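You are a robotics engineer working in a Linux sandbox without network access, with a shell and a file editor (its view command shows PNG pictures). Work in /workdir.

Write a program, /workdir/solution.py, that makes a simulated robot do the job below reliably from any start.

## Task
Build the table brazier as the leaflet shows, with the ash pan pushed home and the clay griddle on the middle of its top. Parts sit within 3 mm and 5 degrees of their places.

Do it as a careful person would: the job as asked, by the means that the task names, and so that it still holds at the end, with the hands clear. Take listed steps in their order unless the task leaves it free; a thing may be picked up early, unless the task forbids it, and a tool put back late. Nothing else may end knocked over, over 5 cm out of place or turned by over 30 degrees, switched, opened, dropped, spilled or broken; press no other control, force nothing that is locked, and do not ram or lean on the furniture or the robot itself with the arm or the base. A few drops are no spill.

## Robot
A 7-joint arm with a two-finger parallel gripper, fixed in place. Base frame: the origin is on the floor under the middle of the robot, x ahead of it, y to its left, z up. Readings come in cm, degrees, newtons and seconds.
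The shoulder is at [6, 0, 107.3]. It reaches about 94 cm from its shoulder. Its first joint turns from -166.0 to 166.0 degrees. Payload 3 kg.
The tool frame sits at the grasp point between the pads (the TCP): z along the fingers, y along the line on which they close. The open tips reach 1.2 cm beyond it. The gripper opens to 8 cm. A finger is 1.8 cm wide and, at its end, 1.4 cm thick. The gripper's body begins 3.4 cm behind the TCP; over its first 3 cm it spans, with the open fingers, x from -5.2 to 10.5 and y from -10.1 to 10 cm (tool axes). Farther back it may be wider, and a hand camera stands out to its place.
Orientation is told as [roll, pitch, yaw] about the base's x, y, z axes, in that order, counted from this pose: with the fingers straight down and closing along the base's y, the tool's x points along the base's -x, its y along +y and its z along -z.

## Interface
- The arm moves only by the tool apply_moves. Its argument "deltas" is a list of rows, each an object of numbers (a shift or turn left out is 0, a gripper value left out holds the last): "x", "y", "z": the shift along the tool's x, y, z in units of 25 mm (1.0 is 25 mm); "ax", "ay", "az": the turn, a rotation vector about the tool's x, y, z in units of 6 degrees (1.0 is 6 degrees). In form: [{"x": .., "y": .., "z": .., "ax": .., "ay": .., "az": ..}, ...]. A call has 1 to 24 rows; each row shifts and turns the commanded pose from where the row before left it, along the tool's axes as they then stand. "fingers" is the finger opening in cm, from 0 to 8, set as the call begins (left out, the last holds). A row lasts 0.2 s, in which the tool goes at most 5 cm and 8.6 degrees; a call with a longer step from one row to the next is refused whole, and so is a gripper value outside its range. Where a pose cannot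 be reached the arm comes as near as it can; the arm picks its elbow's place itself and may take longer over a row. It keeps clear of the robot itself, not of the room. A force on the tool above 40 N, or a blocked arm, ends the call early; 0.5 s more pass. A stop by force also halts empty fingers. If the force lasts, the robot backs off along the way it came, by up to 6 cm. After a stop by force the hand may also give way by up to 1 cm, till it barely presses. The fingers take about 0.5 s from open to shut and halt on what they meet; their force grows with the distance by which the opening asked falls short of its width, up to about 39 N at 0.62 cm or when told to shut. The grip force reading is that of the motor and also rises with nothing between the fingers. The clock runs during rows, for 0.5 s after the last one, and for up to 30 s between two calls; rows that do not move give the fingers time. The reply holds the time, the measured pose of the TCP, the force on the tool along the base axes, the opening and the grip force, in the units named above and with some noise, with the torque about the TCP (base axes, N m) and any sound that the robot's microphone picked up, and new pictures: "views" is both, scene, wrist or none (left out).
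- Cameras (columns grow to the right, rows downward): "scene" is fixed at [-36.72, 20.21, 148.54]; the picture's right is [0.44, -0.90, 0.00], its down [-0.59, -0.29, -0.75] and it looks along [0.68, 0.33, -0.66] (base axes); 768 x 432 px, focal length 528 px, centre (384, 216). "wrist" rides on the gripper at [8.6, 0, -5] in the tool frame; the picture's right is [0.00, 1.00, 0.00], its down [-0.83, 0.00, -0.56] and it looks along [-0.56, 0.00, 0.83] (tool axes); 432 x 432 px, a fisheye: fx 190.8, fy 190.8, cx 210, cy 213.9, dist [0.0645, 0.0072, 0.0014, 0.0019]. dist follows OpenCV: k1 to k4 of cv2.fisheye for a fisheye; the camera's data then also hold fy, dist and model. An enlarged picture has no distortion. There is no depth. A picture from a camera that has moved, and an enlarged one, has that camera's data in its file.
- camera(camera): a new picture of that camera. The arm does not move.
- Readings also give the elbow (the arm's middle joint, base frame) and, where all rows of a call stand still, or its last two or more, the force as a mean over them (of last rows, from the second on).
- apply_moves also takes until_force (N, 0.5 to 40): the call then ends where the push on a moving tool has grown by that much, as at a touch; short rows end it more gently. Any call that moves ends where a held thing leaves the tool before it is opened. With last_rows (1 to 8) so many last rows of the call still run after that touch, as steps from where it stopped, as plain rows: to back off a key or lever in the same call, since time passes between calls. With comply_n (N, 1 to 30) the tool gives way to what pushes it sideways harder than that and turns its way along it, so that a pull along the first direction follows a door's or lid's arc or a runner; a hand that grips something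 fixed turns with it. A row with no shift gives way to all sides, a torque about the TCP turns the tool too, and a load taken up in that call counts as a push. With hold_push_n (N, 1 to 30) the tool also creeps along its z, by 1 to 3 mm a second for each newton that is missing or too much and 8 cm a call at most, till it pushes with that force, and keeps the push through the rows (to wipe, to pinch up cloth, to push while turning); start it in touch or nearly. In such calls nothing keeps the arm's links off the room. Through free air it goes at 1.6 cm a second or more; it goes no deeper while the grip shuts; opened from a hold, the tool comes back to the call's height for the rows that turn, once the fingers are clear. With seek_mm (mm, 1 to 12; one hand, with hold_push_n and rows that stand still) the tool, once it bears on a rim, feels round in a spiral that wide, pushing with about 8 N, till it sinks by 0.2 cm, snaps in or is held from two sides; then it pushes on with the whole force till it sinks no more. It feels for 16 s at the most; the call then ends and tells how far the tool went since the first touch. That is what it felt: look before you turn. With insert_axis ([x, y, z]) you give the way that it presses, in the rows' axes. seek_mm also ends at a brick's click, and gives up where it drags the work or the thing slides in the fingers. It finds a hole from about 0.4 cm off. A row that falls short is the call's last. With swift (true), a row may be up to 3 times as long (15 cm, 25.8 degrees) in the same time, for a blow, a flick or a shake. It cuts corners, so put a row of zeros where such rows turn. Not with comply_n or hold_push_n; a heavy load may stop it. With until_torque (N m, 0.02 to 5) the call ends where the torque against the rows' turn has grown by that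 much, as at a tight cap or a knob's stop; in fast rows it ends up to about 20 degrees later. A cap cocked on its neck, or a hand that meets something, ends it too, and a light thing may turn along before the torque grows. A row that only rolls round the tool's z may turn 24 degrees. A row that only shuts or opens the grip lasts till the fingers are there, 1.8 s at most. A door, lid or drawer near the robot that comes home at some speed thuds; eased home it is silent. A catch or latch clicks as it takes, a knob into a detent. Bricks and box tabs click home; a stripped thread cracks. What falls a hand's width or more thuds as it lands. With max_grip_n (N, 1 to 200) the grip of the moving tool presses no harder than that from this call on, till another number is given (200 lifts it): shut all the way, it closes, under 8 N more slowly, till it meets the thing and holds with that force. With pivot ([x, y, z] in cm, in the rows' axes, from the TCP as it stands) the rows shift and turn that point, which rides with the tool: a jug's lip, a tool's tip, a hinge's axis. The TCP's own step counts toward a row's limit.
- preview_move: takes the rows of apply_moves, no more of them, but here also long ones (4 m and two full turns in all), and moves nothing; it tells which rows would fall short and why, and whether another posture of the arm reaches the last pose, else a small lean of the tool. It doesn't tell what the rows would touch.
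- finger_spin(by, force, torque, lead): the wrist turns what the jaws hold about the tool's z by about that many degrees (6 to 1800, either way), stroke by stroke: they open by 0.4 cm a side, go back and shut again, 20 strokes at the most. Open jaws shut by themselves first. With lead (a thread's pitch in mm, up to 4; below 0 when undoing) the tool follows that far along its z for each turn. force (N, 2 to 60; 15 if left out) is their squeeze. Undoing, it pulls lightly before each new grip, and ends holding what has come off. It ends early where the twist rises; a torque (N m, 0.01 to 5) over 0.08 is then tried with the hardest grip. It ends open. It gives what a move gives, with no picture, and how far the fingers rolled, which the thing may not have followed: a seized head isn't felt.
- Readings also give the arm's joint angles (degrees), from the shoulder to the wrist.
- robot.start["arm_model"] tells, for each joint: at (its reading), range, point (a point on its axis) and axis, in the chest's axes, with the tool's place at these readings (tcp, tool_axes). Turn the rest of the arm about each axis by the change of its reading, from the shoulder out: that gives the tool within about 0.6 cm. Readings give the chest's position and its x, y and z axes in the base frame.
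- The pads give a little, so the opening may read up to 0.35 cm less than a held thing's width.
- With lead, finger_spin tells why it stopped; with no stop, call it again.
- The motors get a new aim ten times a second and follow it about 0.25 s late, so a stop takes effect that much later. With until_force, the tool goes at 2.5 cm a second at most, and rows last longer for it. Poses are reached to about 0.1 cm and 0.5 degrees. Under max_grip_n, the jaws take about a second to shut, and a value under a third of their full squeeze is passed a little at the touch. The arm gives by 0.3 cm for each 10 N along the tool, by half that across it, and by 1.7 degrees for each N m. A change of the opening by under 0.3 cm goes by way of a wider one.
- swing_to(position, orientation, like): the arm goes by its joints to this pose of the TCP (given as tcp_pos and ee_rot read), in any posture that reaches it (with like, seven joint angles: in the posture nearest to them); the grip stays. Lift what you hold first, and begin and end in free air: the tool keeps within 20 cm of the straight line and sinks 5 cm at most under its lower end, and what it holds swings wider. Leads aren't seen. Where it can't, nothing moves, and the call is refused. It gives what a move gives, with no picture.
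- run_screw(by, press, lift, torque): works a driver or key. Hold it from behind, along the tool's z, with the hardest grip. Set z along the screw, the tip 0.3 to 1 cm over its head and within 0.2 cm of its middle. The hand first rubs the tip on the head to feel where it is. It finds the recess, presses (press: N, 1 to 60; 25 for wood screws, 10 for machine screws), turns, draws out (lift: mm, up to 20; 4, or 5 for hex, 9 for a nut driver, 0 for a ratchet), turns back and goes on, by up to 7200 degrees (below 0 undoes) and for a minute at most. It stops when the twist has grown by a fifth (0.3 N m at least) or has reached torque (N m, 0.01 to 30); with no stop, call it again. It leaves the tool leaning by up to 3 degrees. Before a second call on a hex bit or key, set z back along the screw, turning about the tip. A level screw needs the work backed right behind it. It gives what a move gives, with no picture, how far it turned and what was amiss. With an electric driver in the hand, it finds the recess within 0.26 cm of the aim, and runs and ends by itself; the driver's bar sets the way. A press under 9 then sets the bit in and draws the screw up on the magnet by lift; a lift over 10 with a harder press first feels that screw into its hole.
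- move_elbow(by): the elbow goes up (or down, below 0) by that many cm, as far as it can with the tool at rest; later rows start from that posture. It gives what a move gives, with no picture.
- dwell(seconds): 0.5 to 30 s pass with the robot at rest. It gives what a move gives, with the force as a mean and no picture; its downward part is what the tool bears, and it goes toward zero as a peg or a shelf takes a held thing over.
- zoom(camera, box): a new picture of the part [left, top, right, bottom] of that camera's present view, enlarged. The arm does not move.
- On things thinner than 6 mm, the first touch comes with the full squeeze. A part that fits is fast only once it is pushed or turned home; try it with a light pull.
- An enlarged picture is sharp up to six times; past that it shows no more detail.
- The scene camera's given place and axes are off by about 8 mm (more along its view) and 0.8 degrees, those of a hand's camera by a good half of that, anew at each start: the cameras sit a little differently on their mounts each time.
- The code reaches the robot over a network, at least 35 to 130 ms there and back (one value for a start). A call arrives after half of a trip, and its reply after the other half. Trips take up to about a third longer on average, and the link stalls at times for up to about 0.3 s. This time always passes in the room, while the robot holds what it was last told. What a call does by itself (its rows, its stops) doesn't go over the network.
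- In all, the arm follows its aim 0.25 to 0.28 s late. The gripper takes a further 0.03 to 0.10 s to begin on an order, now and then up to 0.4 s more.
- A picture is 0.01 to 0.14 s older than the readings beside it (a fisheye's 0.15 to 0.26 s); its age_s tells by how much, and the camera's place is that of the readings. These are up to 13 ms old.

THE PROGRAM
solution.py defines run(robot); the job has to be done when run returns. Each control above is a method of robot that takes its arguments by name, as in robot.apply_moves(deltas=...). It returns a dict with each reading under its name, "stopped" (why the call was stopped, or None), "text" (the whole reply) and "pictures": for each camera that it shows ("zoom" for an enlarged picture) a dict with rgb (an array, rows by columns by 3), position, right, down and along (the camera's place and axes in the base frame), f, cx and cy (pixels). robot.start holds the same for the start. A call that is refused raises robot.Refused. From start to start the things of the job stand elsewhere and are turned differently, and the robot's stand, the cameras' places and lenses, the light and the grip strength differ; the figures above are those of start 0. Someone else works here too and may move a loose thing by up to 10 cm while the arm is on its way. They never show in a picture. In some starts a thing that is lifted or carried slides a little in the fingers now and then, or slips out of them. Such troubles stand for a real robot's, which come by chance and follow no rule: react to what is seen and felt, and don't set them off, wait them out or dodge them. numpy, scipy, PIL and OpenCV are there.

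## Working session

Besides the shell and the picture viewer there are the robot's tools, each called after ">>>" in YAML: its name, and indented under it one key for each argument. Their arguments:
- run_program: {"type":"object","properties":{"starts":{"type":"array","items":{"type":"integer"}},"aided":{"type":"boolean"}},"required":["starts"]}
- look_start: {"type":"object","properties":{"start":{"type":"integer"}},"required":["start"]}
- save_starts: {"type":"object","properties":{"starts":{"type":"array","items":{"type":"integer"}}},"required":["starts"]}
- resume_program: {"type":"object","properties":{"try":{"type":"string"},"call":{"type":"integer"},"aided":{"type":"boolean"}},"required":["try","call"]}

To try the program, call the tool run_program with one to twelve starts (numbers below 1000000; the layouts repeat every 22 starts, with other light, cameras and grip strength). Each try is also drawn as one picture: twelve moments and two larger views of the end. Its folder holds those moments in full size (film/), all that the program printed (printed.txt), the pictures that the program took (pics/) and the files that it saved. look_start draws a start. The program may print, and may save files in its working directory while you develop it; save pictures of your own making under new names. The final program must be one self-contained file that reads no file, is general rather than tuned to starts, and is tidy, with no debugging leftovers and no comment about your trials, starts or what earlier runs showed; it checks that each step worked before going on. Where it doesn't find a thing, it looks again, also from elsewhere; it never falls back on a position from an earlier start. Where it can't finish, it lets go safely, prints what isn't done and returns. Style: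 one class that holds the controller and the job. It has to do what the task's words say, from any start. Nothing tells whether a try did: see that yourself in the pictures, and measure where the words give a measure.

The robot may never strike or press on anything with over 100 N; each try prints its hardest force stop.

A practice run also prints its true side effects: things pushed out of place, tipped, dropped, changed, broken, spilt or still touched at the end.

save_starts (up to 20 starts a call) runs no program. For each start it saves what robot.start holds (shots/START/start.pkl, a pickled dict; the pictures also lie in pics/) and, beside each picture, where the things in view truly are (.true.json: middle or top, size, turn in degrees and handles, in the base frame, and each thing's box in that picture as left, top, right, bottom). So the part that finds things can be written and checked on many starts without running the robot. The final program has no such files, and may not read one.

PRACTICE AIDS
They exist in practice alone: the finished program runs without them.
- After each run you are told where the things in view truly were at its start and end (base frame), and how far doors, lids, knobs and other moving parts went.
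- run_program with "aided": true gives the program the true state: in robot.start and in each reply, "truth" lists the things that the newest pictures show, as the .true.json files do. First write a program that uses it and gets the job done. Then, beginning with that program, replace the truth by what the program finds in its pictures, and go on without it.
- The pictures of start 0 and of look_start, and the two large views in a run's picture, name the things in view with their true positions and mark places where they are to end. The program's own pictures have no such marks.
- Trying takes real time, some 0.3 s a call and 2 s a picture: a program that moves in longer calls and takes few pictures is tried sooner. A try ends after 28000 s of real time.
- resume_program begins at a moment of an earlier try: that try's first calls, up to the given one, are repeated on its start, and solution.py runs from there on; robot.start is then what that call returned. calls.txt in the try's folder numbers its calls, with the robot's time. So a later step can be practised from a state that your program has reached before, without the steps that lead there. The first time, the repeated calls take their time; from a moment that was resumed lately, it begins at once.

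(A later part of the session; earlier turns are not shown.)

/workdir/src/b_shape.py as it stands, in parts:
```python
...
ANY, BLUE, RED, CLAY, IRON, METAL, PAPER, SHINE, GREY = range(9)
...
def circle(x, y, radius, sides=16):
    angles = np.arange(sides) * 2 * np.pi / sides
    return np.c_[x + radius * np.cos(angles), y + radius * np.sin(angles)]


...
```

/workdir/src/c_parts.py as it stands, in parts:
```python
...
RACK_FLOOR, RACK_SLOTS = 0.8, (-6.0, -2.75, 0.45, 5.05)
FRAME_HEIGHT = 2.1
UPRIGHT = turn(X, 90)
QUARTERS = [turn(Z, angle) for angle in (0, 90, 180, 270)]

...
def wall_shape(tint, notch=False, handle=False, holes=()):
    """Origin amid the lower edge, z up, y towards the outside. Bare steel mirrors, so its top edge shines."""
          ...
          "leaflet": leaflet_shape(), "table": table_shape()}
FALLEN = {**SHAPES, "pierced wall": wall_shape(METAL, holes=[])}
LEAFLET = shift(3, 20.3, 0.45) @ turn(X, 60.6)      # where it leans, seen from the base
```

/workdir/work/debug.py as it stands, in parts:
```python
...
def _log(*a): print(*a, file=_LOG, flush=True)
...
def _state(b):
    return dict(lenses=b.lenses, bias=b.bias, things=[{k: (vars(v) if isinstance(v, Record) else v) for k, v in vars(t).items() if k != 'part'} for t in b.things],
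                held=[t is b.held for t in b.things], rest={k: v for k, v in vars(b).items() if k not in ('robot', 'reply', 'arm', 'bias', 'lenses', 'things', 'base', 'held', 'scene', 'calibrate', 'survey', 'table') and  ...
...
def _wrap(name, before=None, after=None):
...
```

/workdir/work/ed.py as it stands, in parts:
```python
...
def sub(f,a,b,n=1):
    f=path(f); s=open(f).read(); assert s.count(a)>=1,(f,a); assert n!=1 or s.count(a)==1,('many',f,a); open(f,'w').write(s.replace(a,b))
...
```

```bash
cd /workdir; cat src/i_look* src/j_plan*
```

```text
    # ------------------------------------------------------------ looking

    def view_of(self, picture, name):
        seat = shift(*picture["position"])
        seat[:3, :3] = Rotation.from_matrix(np.c_[picture["right"], picture["down"], picture["along"]]).as_matrix()
        if name == "wrist":
            self.bias = inverse(self.reading()) @ seat @ inverse(CAMERA_MOUNT)
        boxes = hand_boxes(self.reply["grip_width"])
        return Record(rgb=cv2.GaussianBlur(picture["rgb"].astype(np.float32), (0, 0), 0.7), name=name, seat=seat,
                      f=picture["f"], cx=picture["cx"], cy=picture["cy"], dist=picture.get("dist"),
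                      cone=np.cos(np.radians(61)), camera=seat @ self.lenses[name],
                      hand=(self.tool(), np.delete(boxes, [3, 4], 0) if name == "wrist" else boxes))

    def enlarge(self, view, points):
        """An enlargement round these points, as a list of one view or none."""
        local = carry(inverse(view.camera), points)
        pixels = project(view, local)
        pixels = pixels[in_picture(view, local, pixels, 0)]
        if len(pixels) < 2:
            return []
        size = np.array(view.rgb.shape[1::-1])
        half = np.clip(np.ptp(pixels, axis=0).max() / 2 + 10, 36, 160)
        centre = np.clip((pixels.min(0) + pixels.max(0)) / 2, half, size - half)
        box = [int(value) for value in np.r_[centre - half, centre + half]]
        return [self.view_of(self.robot.zoom(camera=view.name, box=box)["pictures"]["zoom"], view.name)]

    def look(self, *targets):
        """The hand camera's view, and an enlargement of each set of points."""
        self.rest(views="wrist")
        view = self.view_of(self.reply["pictures"]["wrist"], "wrist")
        return [view] + [close for points in targets for close in self.enlarge(view, points)]

    def stance(self, target, distance, azimuth, elevation):
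        """The tool pose from which the hand camera sees a point well clear of the fingers."""
        bearing = heading(target - self.arm.points[0]) + azimuth
        return (shift(*target) @ turn(Z, bearing) @ turn(Y, elevation - 65) @ DOWN @ turn(Y, -25)
                @ shift(z=-distance) @ turn(Y, 25) @ shift(*-CAMERA_MOUNT[:3, 3]))

    def look_round(self, target, stances, *targets):
        """Views of a point from those of the stances that the arm can take."""
        views = []
        for stance in stances:
            pose = self.stance(target, *stance)
            if self.ease([[pose]], 8, blocks_of(self.others()))[0] > 0.7:
                self.travel(pose)
                views += self.look(*targets)
        return views

    def find_base(self):
        scene = self.robot.start["pictures"]["scene"]
        aim = scene["position"] + np.multiply(scene["along"], (TABLE_GUESS - scene["position"][2]) / scene["along"][2])
        shoulder = shift(*self.arm.points[0])
        for swing, radius in ((0, 50), (-25, 55), (25, 45), (-55, 50), (55, 50)):
            self.travel(shoulder @ turn(Z, heading(aim - shoulder[:3, 3]) + swing) @ shift(radius, 0, 5) @ DOWN, fingers=8.0)
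            views = self.look()
            base = search(views, "base", np.r_[self.tool()[:2, 3], TABLE_GUESS], 28, [])
            if base and base.score > SURE["base"]:
                return base, views
        raise RuntimeError("the base is nowhere to be seen")

    def calibrate(self):
        """Measures the base, and with it how the cameras sit. Gives the views that it took."""
        self.base, views = self.find_base()
        base = self.base
        leaflet = thing("leaflet", base.pose @ LEAFLET)
        self.things = [base, leaflet]
        stances = ((23, 80, 62), (22, 0, 85), (26, 0, 48), (23, -80, 62))
        views += self.look_round(carry(base.pose, (0, 0, 7)), stances, points_of(base))
        base.pose, lens = fit(views[1:], base.part, base.pose, (2, 2, 2, 0, 0, 10), ROUGH + FINE, [],
                              lens_freedom=(0.5, 0.5, 0.5, 1, 1, 1))
        self.lenses["wrist"] = lens
        for view in views:
            view.camera = view.seat @ lens
        if support(views[1:], base.part, base.pose, [])[0] < SURE["base"]:
            raise RuntimeError("the base could not be measured")
        self.table = table_edge([view for view in views[1:] if view.dist is not None], base, screens_of([base]))
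        leaflet.pose, _ = fit(views, leaflet.part, base.pose @ LEAFLET, (2, 2, 0.1, 3, 0.1, 3), (2.5, 2) + ROUGH,
                              screens_of([base]))
        return views

    def missing(self):
        kinds = list(KIT)
        for kind in self.done + [item.kind for item in self.things]:
            if kind in kinds:
                kinds.remove(kind)
        return kinds

    def spot(self, views, centre, radius):
        """Adds those of the missing parts that the views show."""
        wide = [view for view in views if view.dist is not None]
        for kind in self.missing():
            item = search(wide, kind, centre, radius, self.others())
            if item and item.score > SURE.get(kind, 0.42):
                self.things.append(item)

    def survey(self, views):
        """Looks over the table until the whole kit is found."""
        rounds = ((((20, 2), (30, -45, 75)), ((32, 8), (34, 0, 60)), ((20, 4), (31, 45, 68))),
                  (((-20, 3), (32, 0, 75)), ((18, -3), (26, 0, 88)), ((36, 0), (30, -30, 72)), ((22, 12), (30, 20, 65))),
                  (((-22, 8), (28, 40, 65)), ((0, 12), (27, -60, 75)), ((20, -4), (27, -70, 60)), ((38, 0), (28, 40, 65))))
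        for spots in rounds:
            if self.missing():
                for (x, y), stance in spots:
                    views = views + self.look_round(carry(self.base.pose, (x, y, 0)), [stance])
                self.spot(views, carry(self.base.pose, (10, 3, 0)), 45)

    def viewpoint(self, item, tried):
        """The stance that shows most of an item, and from a side that was not yet tried."""
        target, points = middle(item), points_of(item)[::7]
        options = [self.stance(target, distance, azimuth, elevation) for distance in (20, 26)
                   for azimuth in range(-90, 91, 30) for elevation in (45, 60, 75)]
        merits = np.minimum(self.ease([[pose] for pose in options], 8, blocks_of(self.others())), 1.4)
        for n, pose in enumerate(options):
            eye = carry(pose, CAMERA_MOUNT[:3, 3])
            seen = 1 - hidden(points, eye, screens_of(self.others(item))).mean()
            fresh = min([np.linalg.norm(unit(eye - target) - unit(old - target)) for old in tried] + [0.6])
            merits[n] += 3 * seen + 3 * fresh - np.linalg.norm(eye - target) / 20 - 9 * (merits[n] < 0.6)
        return options[int(np.argmax(merits))]

    def remeasure(self, item, views, radius=0):
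        """Corrects an item's pose from fresh views, searching this far round it too. Tells whether it was found."""
        others = self.others(item)
        screens, guesses = screens_of(others), [item]
        if item.kind == "grate" and not item.placed:
            guesses += [thing(item.kind, item.pose @ slot) for slot in NEXT_SLOTS[1:]]
        if radius:
            guesses += filter(None, [search(views, item.kind, np.r_[middle(item)[:2], self.level()], radius, others)])
        fits = [settled(views, guess, ROUGH[2:] + FINE[3:], screens) for guess in guesses]
        found = max(fits, key=lambda fitted: fitted.score + 0.04 * (fitted is fits[0]))
        found.placed = item.placed and found is fits[0]
        latest = settled([view for view in views if np.array_equal(view.seat, views[-1].seat)], found, (), screens)
        sure = min(SURE.get(item.kind, 0.42), 0.35 if found.placed else 1)
        if found.score < sure or latest.count > 40 and latest.score < 0.8 * sure:
            return False
        item.pose, item.placed = found.pose, found.placed
        return True

    def locate(self, item, place):
        """Looks at an item and corrects its pose. Gives the views.

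        What was put on the base and seems out of place is looked at from a second side.
        """
        views, tried = [], []
        for _ in range(4):
            before = middle(item)
            self.travel(self.viewpoint(item, tried))
            views += self.look(points_of(item))
            tried.append(views[-1].camera[:3, 3])
            if item.placed:
                self.follow_base(views)
            if not self.remeasure(item, views, 0 if item.placed and len(tried) < 2 else 14):
                views = views[-2:]
            elif np.linalg.norm(middle(item) - before) > 4:
                tried = []
            elif len(tried) > 1 or not item.placed or self.offset(item, place) > 1.5 or self.at_home(item, place):
                return views
        self.things = self.others(item)
        raise RuntimeError(f"the {item.kind} is not where it was")

    def from_afar(self, item):
        """The fixed camera's view of an item, trued up on the base, as a list of one view or none."""
        base = self.base
        whole = self.view_of(self.robot.start["pictures"]["scene"], "scene")
        points = np.r_[points_of(item), points_of(base)]
        views = self.enlarge(whole, np.r_[points + 2 * Z, points - 2 * Z])
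        screens = screens_of(self.things, base)
        grid = sorted(product(np.arange(-2, 2.1, 0.5), repeat=2), key=np.linalg.norm)
        for view in views:
            for pitch, yaw in grid:
                view.camera = view.seat @ self.lenses["scene"] @ turn(X, pitch) @ turn(Y, yaw)
                view.camera = view.camera @ fit([view], base.part, base.pose, np.zeros(6), ROUGH[1:] + FINE[4:], screens,
                                                lens_freedom=(0.5, 0.5, 1, 1, 1, 0.7))[1]
                share, count = support([view], base.part, base.pose, screens)
                if share > 0.5 and count > 60:
                    self.lenses["scene"] = inverse(view.seat) @ view.camera
                    return [view]
        return []

    def follow_base(self, views):
        """Corrects the pose of the base, and of all that is built on it."""
        base = self.base
        pose, _ = fit(views, base.part, base.pose, (0.3, 0.3, 0.03, 0, 0, 1), ROUGH[3:] + FINE[3:],
                      screens_of(self.things, base))
        moved = pose @ inverse(base.pose)
        for item in self.things:
            if item.placed or item is base:
                item.pose = moved @ item.pose

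    def sight(self, over_base=True):
        """Measures how the held item sits in the fingers, and the base in the same pictures."""
        item, tool = self.held, self.tool()
        posts = points_of(self.base)[self.base.part.points[:, 2] > POST_TOP - 0.2]
        views = self.look(np.r_[points_of(item), posts]) if over_base else self.look()
        tool = self.tool()
        item.pose = tool @ item.in_hand
        if over_base:
            self.follow_base(views)
            views += self.from_afar(item)
        item.pose = in_fingers(views, item, tool @ shift(z=PAD), screens_of(self.things, item))
        item.in_hand = inverse(tool) @ item.pose
        return views

    # ------------------------------------------------------------ planning

    def holds(self, item, poses, grips):
        """For each pose of an item and each grip, how well the hand comes to it from above."""
        chains = [[shift(z=z) @ pose @ grip.pose for z in (0, 3, 6)] for pose in poses for grip in grips]
        merits = self.ease(chains, [grip.opening for grip in grips] * len(poses), blocks_of(self.others(item)))
        return merits.reshape(len(poses), len(grips))

    def fittings(self, item, places, need):
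        """The grips in which an item can be brought to one of these places, each with its place and merit."""
        grips = [Record(**vars(grip), place=place @ twin)
                 for grip in grips_for(item) for place in places for twin in SYMMETRY[item.kind]]
        chains = [[pose @ grip.carried for pose in way_home(item.kind, self.base.pose @ grip.place)] for grip in grips]
        for grip, merit in zip(grips, self.ease(chains, [grip.opening for grip in grips], blocks_of(self.others(item)))):
            grip.merit = merit
        return [grip for grip in grips if grip.merit > need]

    def best_grip(self, item, grips, need):
        """The best of these grips among those that reach the item where it is, or None."""
        ranked = [(min(merit, grip.merit) + (merit + grip.merit) / 10 - grip.cost
                   - gap(item.pose, self.base.pose @ grip.place)[1] / 900, grip)
                  for grip, merit in zip(grips, self.holds(item, [item.pose], grips)[0]) if merit > need]
        return max(ranked, key=lambda option: option[0])[1] if ranked else None

    def free(self, item, poses, margin):
        """Those of the poses in which an item rests on the table, clear of all else."""
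        obstacles, centre = blocks_of(self.others(item)), carry(inverse(item.pose), middle(item))
        return [pose for pose in poses
                if cv2.pointPolygonTest(self.ground, tuple(carry(pose, centre)[:2]), True) > 3
                and clearance(blocks_at(pose, item.part.boxes), obstacles) > margin]

    def slide_for(self, item, grips, need):
        """The shortest slide that brings an item within reach of one of the grips: a press and a shift, or None."""
        obstacles = blocks_of(self.others(item))
        presses = presses_for(item, outward(self.arm, item.pose), heading(self.base.pose[:3, 0]))
        for press, merit in zip(presses, self.holds(item, [np.eye(4)], presses)[0]):
            press.merit = min(merit, 1) - press.cost if merit > need else -9
        presses = sorted((press for press in presses if press.merit > -9), key=lambda press: -press.merit)[:80]
        margin = min(0.8, clearance(blocks_of([item]), obstacles)) - 0.2
        ways, best = [self.base.pose[:3, :3] @ turn(Z, angle)[:3, 0] for angle in range(0, 360, 15)], (-9, None)
        for length in np.arange(2, 27, 2) if presses else ():
            ways = [way for way in ways if self.free(item, [shift(*length * way) @ item.pose], margin)]
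            if not ways or best[0] > 1.2 - length / 20:
                break
            poses = [shift(*length * way) @ item.pose for way in ways]
            merits = np.minimum(self.holds(item, poses, grips), 1.2).max(1)
            for n in np.argsort(-merits)[:4]:
                if merits[n] > need and merits[n] - length / 20 > best[0]:
                    chains = [[shift(*part * length * ways[n]) @ press.pose for part in (1, 0.66, 0.33)] for press in presses]
                    usable = np.flatnonzero(self.ease(chains, 0, obstacles) > need)
                    if len(usable):
                        best = merits[n] - length / 20, (presses[usable[0]].pose, length * ways[n])
        return best[1]

    def stopover_for(self, item, grips, need):
        """A grip and a pose at which to put an item down, so that one of these grips reaches it; or None."""
        firsts = grips_for(item)
        firsts = [grip for grip, merit in zip(firsts, self.holds(item, [item.pose], firsts)[0]) if merit > need]
        centre = np.r_[middle(item)[:2], self.level()]
        level = turn(Z, -heading(item.pose[:3, 0])) @ shift(*-centre) @ item.pose
        poses = self.free(item, [self.base.pose @ shift(x, y) @ turn(Z, yaw) @ level for x in range(-40, 51, 3)
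                                 for y in range(-20, 31, 3) for yaw in range(0, 360, 30)] if firsts else [], 1.2)
        poses.sort(key=lambda pose: np.linalg.norm(pose[:2, 3] - item.pose[:2, 3]) + gap(pose, item.pose)[1] / 20)
        best = None
        for batch in (poses[n:n + 30] for n in range(0, len(poses), 30)):
            for pose, later in zip(batch, self.holds(item, batch, grips).max(1)):
                if later > (best[0] if best else need):
                    merits = self.holds(item, [pose], firsts)[0]
                    n = np.argmax(np.minimum(merits, 1) - [grip.cost / 2 for grip in firsts] - 9 * (merits < need))
                    if min(later, merits[n]) > (best[0] if best else need):
                        best = min(later, merits[n]), firsts[n], pose
            if best and best[0] > 0.9:
                break
        return best and best[1:]
```

```bash
cd /workdir; cat src/k_handle* src/l_job*; cat work/make.py work/debug.py work/xdrop.py work/tf.py
```

```text
    # ------------------------------------------------------------ handling

    def take(self, item, grip, views):
        """Grips an item and lifts it clear."""
        self.travel(shift(z=6) @ item.pose @ grip.pose, fingers=float(grip.opening))
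        if not self.remeasure(item, views + self.look(points_of(item))):
            raise RuntimeError(f"the {item.kind} is no longer where it was")
        goal = item.pose @ grip.pose
        if not (self.glide(shift(z=2.5) @ goal, until_force=6) and self.step(goal[:3, 3] - self.tool()[:3, 3], 0.4, until_force=5)):
            raise RuntimeError(f"the hand met something on the way to the {item.kind}")
        self.rest(4, fingers=0.0)
        if not 0.3 * grip.width < self.reply["grip_width"] < grip.width + 0.3 or self.reply["grip_width"] < grip.width - 0.5:
            raise RuntimeError(f"the fingers did not get the {item.kind}")
        off = inverse(goal) @ self.tool()
        kept = np.r_[off[:3, 3], rotation_vector(off)] * (1, 0, 1, 0, 1, 0)
        self.held, item.grip, item.origin, item.placed = item, grip, item.pose, False
        item.in_hand = inverse(grip.carried @ nudge(kept))
        height = ENTRIES[item.kind] + 1.2 if self.on_base(item) else 6 if lies(item) else 3
        if not self.step(height * Z, 0.5, until_force=15):
            raise RuntimeError(f"the {item.kind} did not come free")
        if grip.width > 0.5:
            self.sight(over_base=False)

    def on_base(self, item):
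        return np.abs(carry(inverse(self.base.pose), middle(item))[:2]).max() < 7.5

    def servo(self, pose, tolerance=0.045):
        """Brings the held item to a pose, correcting until its lowest points are there."""
        item = self.held
        points = item.part.points[item.part.points[:, 2] < item.part.points[:, 2].min() + 0.05]
        slack = tolerance * np.array([3 if item.kind.endswith("wall") else 1, 1, 3])
        for attempt in range(7):
            error = (carry(inverse(pose) @ item.pose, points) - points).mean(0)
            if gap(pose, item.pose)[1] > 0.35 + 0.05 * attempt:
                self.glide(pose @ inverse(item.in_hand), 0.4, until_force=6)
            elif np.any(np.abs(error) > slack):
                self.step(-pose[:3, :3] @ np.where(np.abs(error) > 0.2, error, 0.65 * error), 0.4, until_force=6)
            else:
                break

    def enter(self, place):
        """Brings the held item's lower edge in between the posts or over the pins, feeling for the way."""
        item = self.held
        aslant = gap(item.grip.hang, np.eye(4))[1] > 1
        for number, offset in enumerate(trials(item.kind)):
            if number < 2 or number % 3 == 0:
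                self.sight()
            mouth = shift(z=ENTRIES[item.kind]) @ self.base.pose @ place
            self.servo(shift(z=0.4) @ mouth @ offset @ item.grip.hang)
            self.step(-(0.8 if aslant else 1.05) * Z, 0.08, until_force=3)
            for force in (4, 6, 8) if aslant and item.pose[2, 3] < mouth[2, 3] - 0.2 else ():
                upright = shift(*item.pose[:3, 3] - mouth[:3, 3] - 0.3 * Z) @ mouth
                if self.send([pose @ inverse(item.in_hand) for pose in between(item.pose, upright, 0.1, 1.5)], until_force=force):
                    break
            if item.pose[2, 3] < mouth[2, 3] - 0.42:
                return
            self.step((mouth[2, 3] + 0.45 - item.pose[2, 3]) * Z)
        raise RuntimeError(f"the {item.kind} does not go in")

    def sink(self, level):
        """Lowers the held item till it rests, which should be at about this height."""
        item = self.held
        for _ in range(4):
            above = item.pose[2, 3] - level
            if above > 0.7 and not self.step(-(above - 0.45) * Z, 0.4, until_force=6):
                self.rest(4, comply_n=1.5)
            elif not self.step(-(item.pose[2, 3] - level + 0.5) * Z, 0.1, until_force=4) and item.pose[2, 3] < level + 0.35:
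                return
        raise RuntimeError(f"the {item.kind} does not come to rest where it should")

    def let_go(self):
        item, self.held = self.held, None
        self.rest(3, fingers=float(item.grip.opening))
        back = self.tool() @ shift(z=-0.8)
        self.send([back] + between(back, shift(z=5) @ back, 1.5, 6), until_force=10)

    def fit_in(self, place):
        """Brings the held item to its place on the base and lets go."""
        item = self.held
        self.travel(way_home(item.kind, self.base.pose @ place)[0] @ item.grip.hang @ inverse(item.in_hand))
        if item.kind == "ash pan":
            self.sight()
            outside, _, inside = way_home(item.kind, self.base.pose @ place)
            self.servo(outside, 0.06)
            if not self.step(inside[:3, 3] - outside[:3, 3], 0.3, until_force=5):
                raise RuntimeError("the ash pan does not go through the notch")
            place = place @ shift(y=-PAN_SHORT)
        elif item.kind == "griddle":
            self.sight()
            self.servo(shift(z=0.5) @ self.base.pose @ place)
        else:
            self.enter(place)
        self.sink((self.base.pose @ place)[2, 3])
        self.let_go()
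        item.pose, item.placed = self.base.pose @ place, True

    def put_down(self, pose):
        """Sets the held item down on the table."""
        item = self.held
        self.travel(shift(z=3) @ pose @ inverse(item.in_hand))
        self.sink(pose[2, 3])
        self.let_go()
        item.pose = pose

    def push_home(self, pan):
        """Pushes the ash pan in with the shut fingers until it stops."""
        home = self.base.pose @ PLACES[pan.kind]
        short = -carry(inverse(home), pan.pose[:3, 3])[1]
        chains = [[shift(z=z) @ home @ shift(y=-y) @ push for y, z in ((short + 1, 3), (short + 1, 0), (0, 0))]
                  for push in pushes()]
        above, start, end = chains[np.argmax(self.ease(chains, 0, blocks_of(self.others(pan))))]
        self.travel(above, fingers=0.0)
        if not self.glide(start, 0.8, until_force=6):
            raise RuntimeError("the hand met something on the way to the ash pan's knob")
        for _ in range(4):
            short = (end - self.tool())[:3, 3] @ home[:3, 1]
            if short < 0.9 or self.step(home[:3, 1] * (short - 0.8), 0.3, until_force=6):
                self.step(home[:3, 1] * 1.3, 0.08, until_force=4)
                break
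        pan.pose = home @ shift(y=min(0, (self.tool() - end)[:3, 3] @ home[:3, 1]))
        self.step(-2 * home[:3, 1] + Z)

    def slide(self, item, press, offset, views):
        """Bears on an item with the shut fingers and slides it over the table."""
        press = inverse(item.pose) @ press
        self.travel(shift(z=6) @ item.pose @ press, fingers=0.0)
        if not self.remeasure(item, views + self.look(points_of(item))):
            raise RuntimeError(f"the {item.kind} is no longer where it was")
        goal = item.pose @ press
        if (not self.glide(shift(z=0.6) @ goal, 0.8, until_force=6) or self.step(-1.1 * Z, 0.1, until_force=4)
                or self.tool()[2, 3] > goal[2, 3] + 0.4):
            raise RuntimeError(f"the fingers did not come to bear on the {item.kind}")
        start = self.tool()
        self.step(-0.55 * Z, 0.1)
        self.step(offset, 0.4, until_force=15)
        item.pose = shift(*(self.tool()[:2, 3] - start[:2, 3])) @ item.pose
        self.step(4 * Z, 1.0)

    # ------------------------------------------------------------ the job

    def offset(self, item, place):
        """How far an item is from a place; sixteen degrees count for a centimetre."""
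        goals = [thing(item.kind, self.base.pose @ place @ twin) for twin in SYMMETRY[item.kind]]
        return min(max(np.linalg.norm(middle(item) - middle(goal)), gap(goal.pose, item.pose)[1] / 16) for goal in goals)

    def at_home(self, item, place):
        return self.offset(item, place) < TOLERANCES.get(item.kind, 0.3)

    def advance(self, item, place, views):
        """Takes an item to its place, or else to where it can be taken from."""
        if item.kind == "ash pan" and item.placed:
            return self.push_home(item)
        goals = [place]
        if item.kind == "handle wall" and lies(item) and place is WALL_PLACES["right"]:
            goals.append(WALL_PLACES["left"])
        for need in (0.7, 0.3, 0.1):
            options = [self.fittings(item, [goal], need) for goal in goals]
            for grips in filter(None, options):
                grip = self.best_grip(item, grips, need)
                if grip:
                    self.take(item, grip, views)
                    return self.fit_in(grip.place)
            grips = sum(options, [])
            slide = grips and item.kind in ("handle wall", "grate") and self.slide_for(item, grips, need)
            if slide:
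                return self.slide(item, *slide, views)
            stopover = grips and not item.kind.endswith("wall") and self.stopover_for(item, grips, need)
            if stopover:
                self.take(item, stopover[0], views)
                return self.put_down(stopover[1])
        raise RuntimeError(f"the hand cannot get at the {item.kind}")

    def choose(self, kind):
        """The item of this kind to work on next: one that is begun, else the one that is easiest to take."""
        def waiting():
            return [item for item in self.things if item.kind == kind]

        def trouble(item):
            grips = grips_for(item)
            return 2 * lies(item) - 4 * item.placed - min(self.holds(item, [item.pose], grips).max(), 1)

        if not waiting():
            self.survey([])
        return min(waiting(), key=trouble, default=None)

    def recover(self):
        """Frees the hand after a mishap: what it holds goes back to where it came from."""
        if self.held:
            item = self.held
            if self.on_base(item):
                self.step((self.level() + PIN_TOP + 0.5 - item.pose[2, 3]) * Z, 0.5, until_force=15)
            self.put_down(item.origin)
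        else:
            self.step(4 * Z, 0.8, until_force=10, fingers=min(8.0, self.reply["grip_width"] + 1.5))

    def install(self, kind, place):
        """Works until a part of this kind is seen to sit in its place. Tells whether it does."""
        for _ in range(12):
            try:
                item = self.choose(kind)
                if item is None:
                    print(f"the {kind} is nowhere to be seen")
                    break
                views = self.locate(item, place)
                if self.at_home(item, place):
                    self.base.part, self.things = joined(self.base.part, item.part, place), self.others(item)
                    self.done.append(kind)
                    return True
                self.advance(item, place, views)
            except RuntimeError as mishap:
                print(mishap)
                self.recover()
        return False

    def build(self):
        self.survey(self.calibrate())
        self.ground = footprint(self.things)
        while len(self.done) < len(STEPS) and self.install(*STEPS[len(self.done)]):
            pass
        if len(self.done) < len(STEPS):
            print("Not done:", ", ".join(kind for kind, _ in STEPS[len(self.done):]))


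def run(robot):
    Builder(robot).build()
import sys,glob,pickle,base64
src=''.join(open(f).read() for f in sorted(glob.glob('/workdir/src/*.py')))
a=sys.argv[1:]
if 'final' not in a:
    src+=open('/workdir/work/debug.py').read()
    for x in a:
        if x.endswith('.py'): src+=open(x).read()
        if ':' in x:
            run,call=x.split(':')
            st=pickle.load(open(f'/workdir/runs/{run}/state{call}.pkl','rb'))
            from dev import load
            st['arm']=vars(load('a','e')['arm_from'](pickle.load(open('/workdir/shots/0/start.pkl','rb'))))
            src=src.replace('self.arm = arm_from(robot.start)','self.arm = None')
            src+=f'RESUME=({call},{base64.b64encode(pickle.dumps(st))!r})\n'
open('/workdir/solution.py','w').write(src)
compile(src,'s','exec');print(len(src.split('\n')),'lines')


# ================================================================ development only
import pickle, time, traceback, os, warnings; warnings.simplefilter("ignore", UserWarning)
_LOG = open('log.txt', 'w'); _N = [0]; _CALLS = [0]; _B = [None]
def _log(*a): print(*a, file=_LOG, flush=True)
def _rel(P, ref=None):
    if ref is None: ref = _B[0].base.pose if _B[0].base else np.eye(4)
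    D = inverse(ref) @ P
    return '(%.2f %.2f %.2f | %.1f %.1f %.1f)' % (*D[:3, 3], *Rotation.from_matrix(D[:3, :3]).as_euler('xyz', degrees=True))
def _overlay(v, things):
    im = np.clip(v.rgb[..., ::-1], 0, 255).astype(np.uint8).copy()
    im = cv2.resize(im, None, fx=1.5, fy=1.5, interpolation=cv2.INTER_CUBIC)
    for o in things:
        m = match(v, v.camera, o.part, o.pose, screens_of(things, o), 0.1)
        if m is None: continue
        hit = (m.clear > 0.12) & (np.abs(m.offsets) < np.maximum(1.1, 0.06 * m.scale))
        for p, h in zip(m.pixels, hit): cv2.circle(im, tuple(np.round(((p + .5) * 1.5 - .5) * 8).astype(int)), 8, (0, 255, 0) if h else (255, 0, 255), -1, cv2.LINE_AA, 3)
    return im
def _save(label, views, things):
    ims = [_overlay(v, things) for v in views[-6:]]
    if not ims: return
    h = max(i.shape[0] for i in ims)
    _N[0] += 1; name = 'd%03d_%s' % (_N[0], label.replace(' ', '_'))
    cv2.imwrite(name + '.jpg', np.hstack([np.pad(i, ((0, h - i.shape[0]), (0, 0), (0, 0))) for i in ims]))
    pickle.dump(([dict(vars(v), rgb=np.round(v.rgb).astype(np.uint8)) for v in views], _state(_B[0])), open(name + '.pkl', 'wb'))
    return name
def _state(b):
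    return dict(lenses=b.lenses, bias=b.bias, things=[{k: (vars(v) if isinstance(v, Record) else v) for k, v in vars(t).items() if k != 'part'} for t in b.things],
                held=[t is b.held for t in b.things], rest={k: v for k, v in vars(b).items() if k not in ('robot', 'reply', 'arm', 'bias', 'lenses', 'things', 'base', 'held', 'scene', 'calibrate', 'survey', 'table') and not callable(v)}, table=b.table.pose)
class _Robot:
    def __init__(s, r): s.r = r; s.start = r.start; s.Refused = r.Refused
    def __getattr__(s, n):
        def f(**k):
            r = getattr(s.r, n)(**k); _CALLS[0] += 1
            if n not in ('zoom', 'camera', 'preview_move'):
                T = shift(*r['tcp_pos']); T[:3, :3] = Rotation.from_euler('xyz', r['ee_rot'], degrees=True).as_matrix()
                _log('   #%d t%.1f %s%s %s' % (_CALLS[0], r['t'], n[:5], len(k.get('deltas', '')), {a: (round(v, 2) if isinstance(v, float) else v) for a, v in k.items() if a != 'deltas'}), _rel(T), 'F', r.get('mean force', r['ft_force']), 'T', r['wrist_torque'], 'w', r['grip_width'], r['grasp_force'],
                     'q', np.round(r['joint angles']).astype(int).tolist() if len(k.get('deltas', '')) > 6 else '', r['stopped'] or '',
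                     ' '.join(l for l in r['text'].split('\n') if any(w in l for w in ('reach', 'sound', 'heard', 'thud', 'click', 'short'))))
            if r.get('truth'): _B[0]._truth = r['truth']
            return r
        return f
def _truth_of(kind):
    return [(t['centre'], t['yaw'], t['tilt']) for t in getattr(_B[0], '_truth', []) if kind in t['name']]
def _err(it):
    T = _truth_of(it.kind)
    if not T: return ''
    c, yaw, tilt = min(T, key=lambda t: np.linalg.norm(middle(it) - t[0]))
    return 'err %s tilt %.0f/%d' % ((middle(it) - c).round(1), slant(it.pose[:3, 2]), tilt)
def _wrap(name, before=None, after=None):
    f = getattr(Builder, name, None)
    if f is None: return
    def g(self, *a, **k):
        ctx = before(self, *a, **k) if before else None
        try: r = f(self, *a, **k)
        except RuntimeError as e:
            if not getattr(e, 'told', 0): _log('RAISE in', name, e); e.told = 1
            raise
        if after: after(self, ctx, r, *a, **k)
        return r
    setattr(Builder, name, g)
_VIEWS = [[]]
_wrap('look', after=lambda s, c, r, *a, **k: _VIEWS.__setitem__(0, r))
_wrap('calibrate', after=lambda s, c, r: _log('CAL', _rel(s.base.pose, np.eye(4)), 'lens', _rel(s.lenses['wrist'], np.eye(4)), 'table', _rel(s.table.pose)))
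_wrap('spot', after=lambda s, c, r, views, *a: _log('SPOT', _save('spot', [v for v in views if v.dist is not None], s.things), 'missing', s.missing(), *['\n     %s %.2f %s' % (t.kind, getattr(t, 'score', 0), _rel(t.pose)) for t in s.things]))
_wrap('remeasure', before=lambda s, it, v, *a, **k: it.pose, after=lambda s, c, r, it, v, *a, **k: _log('REMEASURE', it.kind, r, _rel(it.pose), 'change', _rel(it.pose, c), _err(it), _save('re_' + it.kind, v, s.things)))
def _sight(s, c, r, *a, **k):
    it = s.held
    _log('SIGHT', it.kind, 'base', _rel(s.base.pose, c[1]), 'item', _rel(it.pose), 'from grip', _rel(it.in_hand @ it.grip.carried, np.eye(4)), ['%.2f/%d' % support([v], it.part, it.pose, screens_of(s.things, it), True) for v in r], _err(it), _save('sight_' + it.kind, r, s.things))
_wrap('sight', before=lambda s, *a, **k: (s.held.in_hand, s.base.pose), after=_sight)
_wrap('follow_base', before=lambda s, *a: s.base.pose, after=lambda s, c, r, v: _log('   BASE', _rel(s.base.pose, c), '%.2f/%d' % support(v, s.base.part, s.base.pose, screens_of(s.things, s.base))))
_wrap('slide', before=lambda s, it, press, off, *a: _log('SLIDE', it.kind, _rel(press @ DOWN), off.round(1)))
_wrap('glide', after=lambda s, c, r, *a, **k: _log('      @', _rel(s.held.pose)) if s.held else None)
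_wrap('route', after=lambda s, c, r, *a: _log('   route %.1f %d' % (r[0], len(r[1]))) if r[0] < -0.2 else None)
_wrap('take', before=lambda s, it, grip, *a: _log('TAKE', it.kind, _rel(grip.pose @ DOWN, np.eye(4))))
def _install(s, it, *a, **k):
    _log('INSTALL', getattr(it, 'kind', it), 'call', _CALLS[0], 'cpu %.0f' % time.process_time()); pickle.dump(_state(s), open('state%d.pkl' % _CALLS[0], 'wb'))
_wrap('install', before=_install)
for _n in ('choose', 'push_home', 'put_down', 'travel', 'enter', 'sink', 'let_go', 'locate', 'advance'): _wrap(_n)
def run(robot):
    b = _B[0] = Builder(_Robot(robot)); t0 = time.time()
    try:
        if RESUME:
            import base64
            st = pickle.loads(base64.b64decode(RESUME[1])); _CALLS[0] = RESUME[0] + 1
            b.lenses, b.bias = st['lenses'], st['bias']; vars(b).update(st['rest']); b.arm = Record(**st['arm'])
            b.things = [Record(part=SHAPES[t['kind']], **{k: (Record(**v) if isinstance(v, dict) else v) for k, v in t.items()}) for t in st['things']]
            for t in b.things: t.fallen = getattr(t, 'fallen', False)
            b.base = b.things[0]; b.table.pose = st.get('table', b.base.pose @ shift(y=-18.9))
            for t in b.things: t.pose[:3, :3] = Rotation.from_matrix(t.pose[:3, :3]).as_matrix()
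            if 'done' not in st['rest']:
                n = sum(t.placed for t in b.things); b.things = [t for t in b.things if not t.placed]; b.done = [k for k, _ in STEPS[:n]]
            for k, p in STEPS[:len(b.done)]: b.base.part = joined(b.base.part, SHAPES[k], p)
            b.calibrate = lambda *a: []
            b.robot.start = dict(b.robot.start, pictures=robot.camera(camera='scene')['pictures'])
        EXPERIMENT(b)
    except Exception:
        traceback.print_exc(file=_LOG); print(traceback.format_exc()[-100:])
    print('calls', _CALLS[0], 't', b.reply['t'], 'real %.0f cpu %.0f' % (time.time() - t0, time.process_time()))
def EXPERIMENT(b): b.build()
RESUME = None
class _Dropped(Exception): pass
def EXPERIMENT(b):
    rng = np.random.default_rng(int(abs(hash(tuple(np.round(b.reply['ft_force'] + b.reply['tcp_pos'], 2)))) % 2 ** 31))
    target = rng.choice(['pierced wall', 'handle wall', 'draught wall'], p=DROP_P)
    send = b.send
    def dropping(poses, **options):
        it = b.held
        if it and it.kind == target and it.grip.width < 0.5 and not options and len(poses) > 6:
            k = int(rng.integers(2, max(4, min(9, len(poses) - 3))))
            send(poses[:k]); _log('DROP', target, k, 'of', len(poses), _rel(it.pose)); b.held = None; at = it.pose
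            send(poses[k:k + 2], fingers=0.7); it.pose = at
            raise _Dropped(it)
        return send(poses, **options)
    b.send = dropping
    def no_recover(): raise _Dropped([t for t in b.things if hasattr(t, 'origin')][-1])
    b.recover = no_recover
    try: b.build()
    except _Dropped as e:
        it = e.args[0]; del b.send, b.recover
        b.step(4 * Z, fingers=8.0)
        _log('STATE', _CALLS[0]); pickle.dump(_state(b), open('state%d.pkl' % _CALLS[0], 'wb'))
        b.things.remove(it)
        c = np.r_[middle(it)[:2], b.level() + 2]
        views = b.look_round(c, ((27, 0, 85), (27, -70, 60), (27, 70, 60), (28, 0, 50)))
        tr = [t for t in b.robot.camera(camera='scene')['truth'] + b._truth if it.kind in t['name']]
        pickle.dump(dict(kind=it.kind, centre=c, truth=tr), open('drop.pkl', 'wb'))
        _log('VIEWS', _save('drop', views, b.things), [(carry(inverse(b.base.pose), t['centre']).round(1), t['tilt']) for t in tr])
DROP_P = (0.4, 0.25, 0.35)
from sg import *
import cv2
for f in sys.argv[1:]:
    views,things,_=get(f); d=pickle.load(open(f[:f.rindex('/')]+'/drop.pkl','rb')); t=time.time()
    st=pickle.load(open(f,'rb'))[1]
    for k,p in STEPS[:len(st['rest']['done'])]: things[0].part=joined(things[0].part,SHAPES[k],p)
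    it=search_fallen(views[:3],d['kind'],d['centre']-2*Z,14,things)
    tr=min(d['truth'],key=lambda t:np.linalg.norm(middle(it)-t['centre']))
    print(f.split('/')[-2],d['kind'],'%.2f'%it.score,it.count,(middle(it)-tr['centre']).round(2),'tilt %.1f/%d'%(slant(it.pose[:3,2]),tr['tilt']),rel(inverse(things[0].pose)@it.pose),'%.1fs'%(time.time()-t))
    pickle.dump(it.pose,open(f[:f.rindex('/')]+'/found.pkl','wb'))
```

```bash
cd /workdir/work; cat ed.py sg.py sm.sh lg.sh show.sh dev.py; python3 - <<'E'
from ed import *
sub('c','wall_shape(METAL, holes=[])}','wall_shape(METAL, holes=VENTS)}')
sub('c','FRAME_HEIGHT = 2.1\n','FRAME_HEIGHT = 2.1\nVENTS = [circle(1.4 * column, z, 0.28, 8) for column in range(-3, 4) for z in (5.5, 7.0)]\n')
E
python3 tf.py ../runs/032_start1/d*_drop.pkl ../runs/033*/d*_drop.pkl
```

```text
import glob
def path(f): return f if '/' in f else glob.glob('/workdir/src/'+f+'*')[0]
def sub(f,a,b,n=1):
    f=path(f); s=open(f).read(); assert s.count(a)>=1,(f,a); assert n!=1 or s.count(a)==1,('many',f,a); open(f,'w').write(s.replace(a,b))
def cut(f,a,b,new):
    f=path(f); s=open(f).read(); i=s.index(a); j=s.index(b,i+1) if b else len(s); open(f,'w').write(s[:i]+new+s[j:])
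import sys,glob,pickle,time,numpy as np
from dev import load
M=load('a','b','c','d','e','f','g'); globals().update({k:v for k,v in M.items() if not k.startswith('__')})
def rel(D): return '(%.2f %.2f %.2f | %.1f %.1f %.1f)' % (*D[:3, 3], *Rotation.from_matrix(D[:3, :3]).as_euler('xyz', degrees=True))
def get(f):
    V,st=pickle.load(open(f,'rb'))
    views=[Record(**dict(v,rgb=v['rgb'].astype(np.float32))) for v in V]
    things=[Record(part=SHAPES[t['kind']], **{k: (Record(**v) if isinstance(v, dict) else v) for k, v in t.items()}) for t in st['things']]
    for t in things: t.fallen=getattr(t,'fallen',False)
    held=[t for t,h in zip(things,st['held']) if h]
    return views,things,held[0] if held else None
if __name__=='__main__':
  for f in sys.argv[1:]:
    views,things,item=get(f); tool=views[0].hand[0]
    screens,tips=screens_of(things,item),tool@shift(z=PAD)
    print(f,item.kind,len(views))
    for reaches in (FINE[3:],FINE[1:],ROUGH[2:4]+FINE):
        out=[];t=time.time()
        for angle in (0,5,-5,10,-10,20,-20):
            guess=tips@turn(Y,angle)@inverse(tips)@tool@inverse(item.grip.carried)
            pose,_=fit(views,item.part,guess,item.grip.play,reaches,screens,tips)
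            D=inverse(tool)@pose@item.grip.carried
            out.append('%.1f:%.2f'%(np.degrees(rotation_vector(D)[1]),support(views,item.part,pose,screens,True)[0]))
        print('  ',reaches[0],*out,'%.1fs'%(time.time()-t))
#!/bin/bash
# summary of runs
for p in "$@"; do for d in /workdir/runs/$p*; do echo "== $(basename $d) $(tail -1 $d/printed.txt)"; python3 - $d <<'P'
import sys,re
out=[];n=0
for l in open(sys.argv[1]+'/log.txt'):
    m=re.match(r' +#(\d+)',l)
    if m: n=int(m[1])
    if l.startswith('INSTALL'): out.append('| '+l[8:].split(' call')[0].split()[0][:5]+'@%s'%l.split('call ')[1].split()[0])
    elif l.startswith('TAKE'): out.append('T')
    elif l.startswith('SLIDE'): out.append('slide')
    elif l.startswith('SIGHT'): out.append('s')
    elif l.startswith('SPOT') and '[]' not in l: out.append('spot'+l[l.index('['):].strip())
    elif l.startswith('REMEASURE') and 'False' in l: out.append('lost')
    elif l.startswith('RAISE'): out.append('<%d %s>'%(n,l[9:].strip()))
    elif l.startswith('   route'): out.append('route'+l.split()[1])
    elif re.match(r'\w*Error|\w*Refused',l): out.append(l.strip()[:200])
    if m and re.search('thud|above 40|blocked',l): out.append('!%d'%n)
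print(' '.join(out)[:900])
P
done; done
#!/bin/bash
# usage: lg.sh runprefix [from-regex] [lines] [width]; calls are joined with the held pose
cd /workdir/runs/$1*; python3 - "$2" "${3:-80}" "${4:-200}" <<'P'
import sys,re
L=[]
for l in open('log.txt').read().split('\n'):
    if re.match(r'  File|    [a-z~^]| {6,}[~^]',l) or "'views'" in l: continue
    l=re.sub(r'; the commanded pose.*?one| T \[.*?\]| q +(?=$| )| q \[.*?\]|: the force on the tool changed by as.*|apply|\{\}|\'','',l).replace('until_force','uf').replace('the force on the tool changed by as much as asked','F').replace('stopped in row','STOP')
    if l.startswith('      @') and L: L[-1]=re.sub(r'\(.*?\)','@'+l[8:],L[-1],count=1)
    else: L.append(re.sub(' +',' ',l))
k=next((i for i,l in enumerate(L) if re.search(sys.argv[1],l)),0)
print('\n'.join(l[:int(sys.argv[3])] for l in L[k:k+int(sys.argv[2])]))
P
#!/bin/bash
# usage: show.sh run glob cols scale
cd /workdir/runs/$1*; python3 /workdir/work/mont.py /workdir/work/m1.png ${3:-2} ${4:-0.5} $2
import sys,pickle,glob,os
sys.path.insert(0,'/workdir/work')
from mont import mont
def load(*names):
    g={}
    src=''.join(open(f).read() for f in sorted(glob.glob('/workdir/src/*.py')) if not names or os.path.basename(f)[0] in names)
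    exec(compile(src,'src','exec'),g)
    return g
032_start1 pierced wall 0.84 672 [ 0.11 -0.05  0.03] tilt 48.4/48 (17.31 -6.11 2.12 | -48.4 -0.1 177.4) 4.3s
033_start10 pierced wall 0.97 653 [-0.18 -0.03 -0.07] tilt 89.9/90 (15.53 -4.48 2.32 | 89.9 -0.0 11.6) 4.2s
033_start11 pierced wall 0.27 570 [13.23 11.54  6.48] tilt 177.6/24 (32.15 1.78 17.05 | -179.1 -2.3 127.9) 4.2s
033_start12 pierced wall 0.36 641 [ 0.08 -1.11  1.4 ] tilt 174.1/48 (19.09 -11.77 10.96 | -178.8 -5.8 179.7) 4.5s
033_start13 handle wall 0.81 515 [ 0.    0.03 -0.03] tilt 0.8/2 (20.19 -8.20 0.83 | 0.8 -0.2 -3.0) 3.5s
033_start15 handle wall 0.93 547 [-0.14 -0.04 -0.02] tilt 95.9/96 (26.41 9.12 1.87 | 95.9 0.1 14.7) 3.5s
033_start3 pierced wall 0.41 497 [-0.28  0.51 -0.65] tilt 25.5/24 (17.90 -7.90 1.39 | 24.6 6.9 -0.4) 4.4s
033_start4 pierced wall 0.91 762 [-0.04  0.13 -0.05] tilt 109.4/109 (15.35 -1.95 3.03 | 109.4 0.0 179.9) 4.2s
033_start5 pierced wall 0.18 623 [ 12.18 -12.43   5.31] tilt 130.4/3 (41.03 -11.53 13.55 | 165.0 -47.8 -165.2) 4.2s
033_start7 handle wall 0.96 555 [-0.04 -0.05  0.04] tilt 89.7/90 (19.29 -3.31 2.29 | 89.7 0.2 -2.7) 3.6s
033_start9 draught wall 0.94 489 [-0.01  0.03  0.01] tilt 89.5/90 (17.52 -3.40 2.31 | 89.5 -0.0 3.5) 3.1s
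```

```bash
cd /workdir/work; python3 - <<'E'
from ed import *
sub('/workdir/work/debug.py',"_wrap('install', before=_install)\n","_wrap('install', before=_install)\ndef _round(s, *a, **k):\n    _log('ROUND call', _CALLS[0]); pickle.dump(_state(s), open('state%d.pkl' % _CALLS[0], 'wb'))\n_wrap('choose', before=_round)\n")
sub('/workdir/work/debug.py',"for _n in ('choose', 'push_home'","for _n in ('push_home'")
E
python3 make.py
```

```text
1726 lines
```

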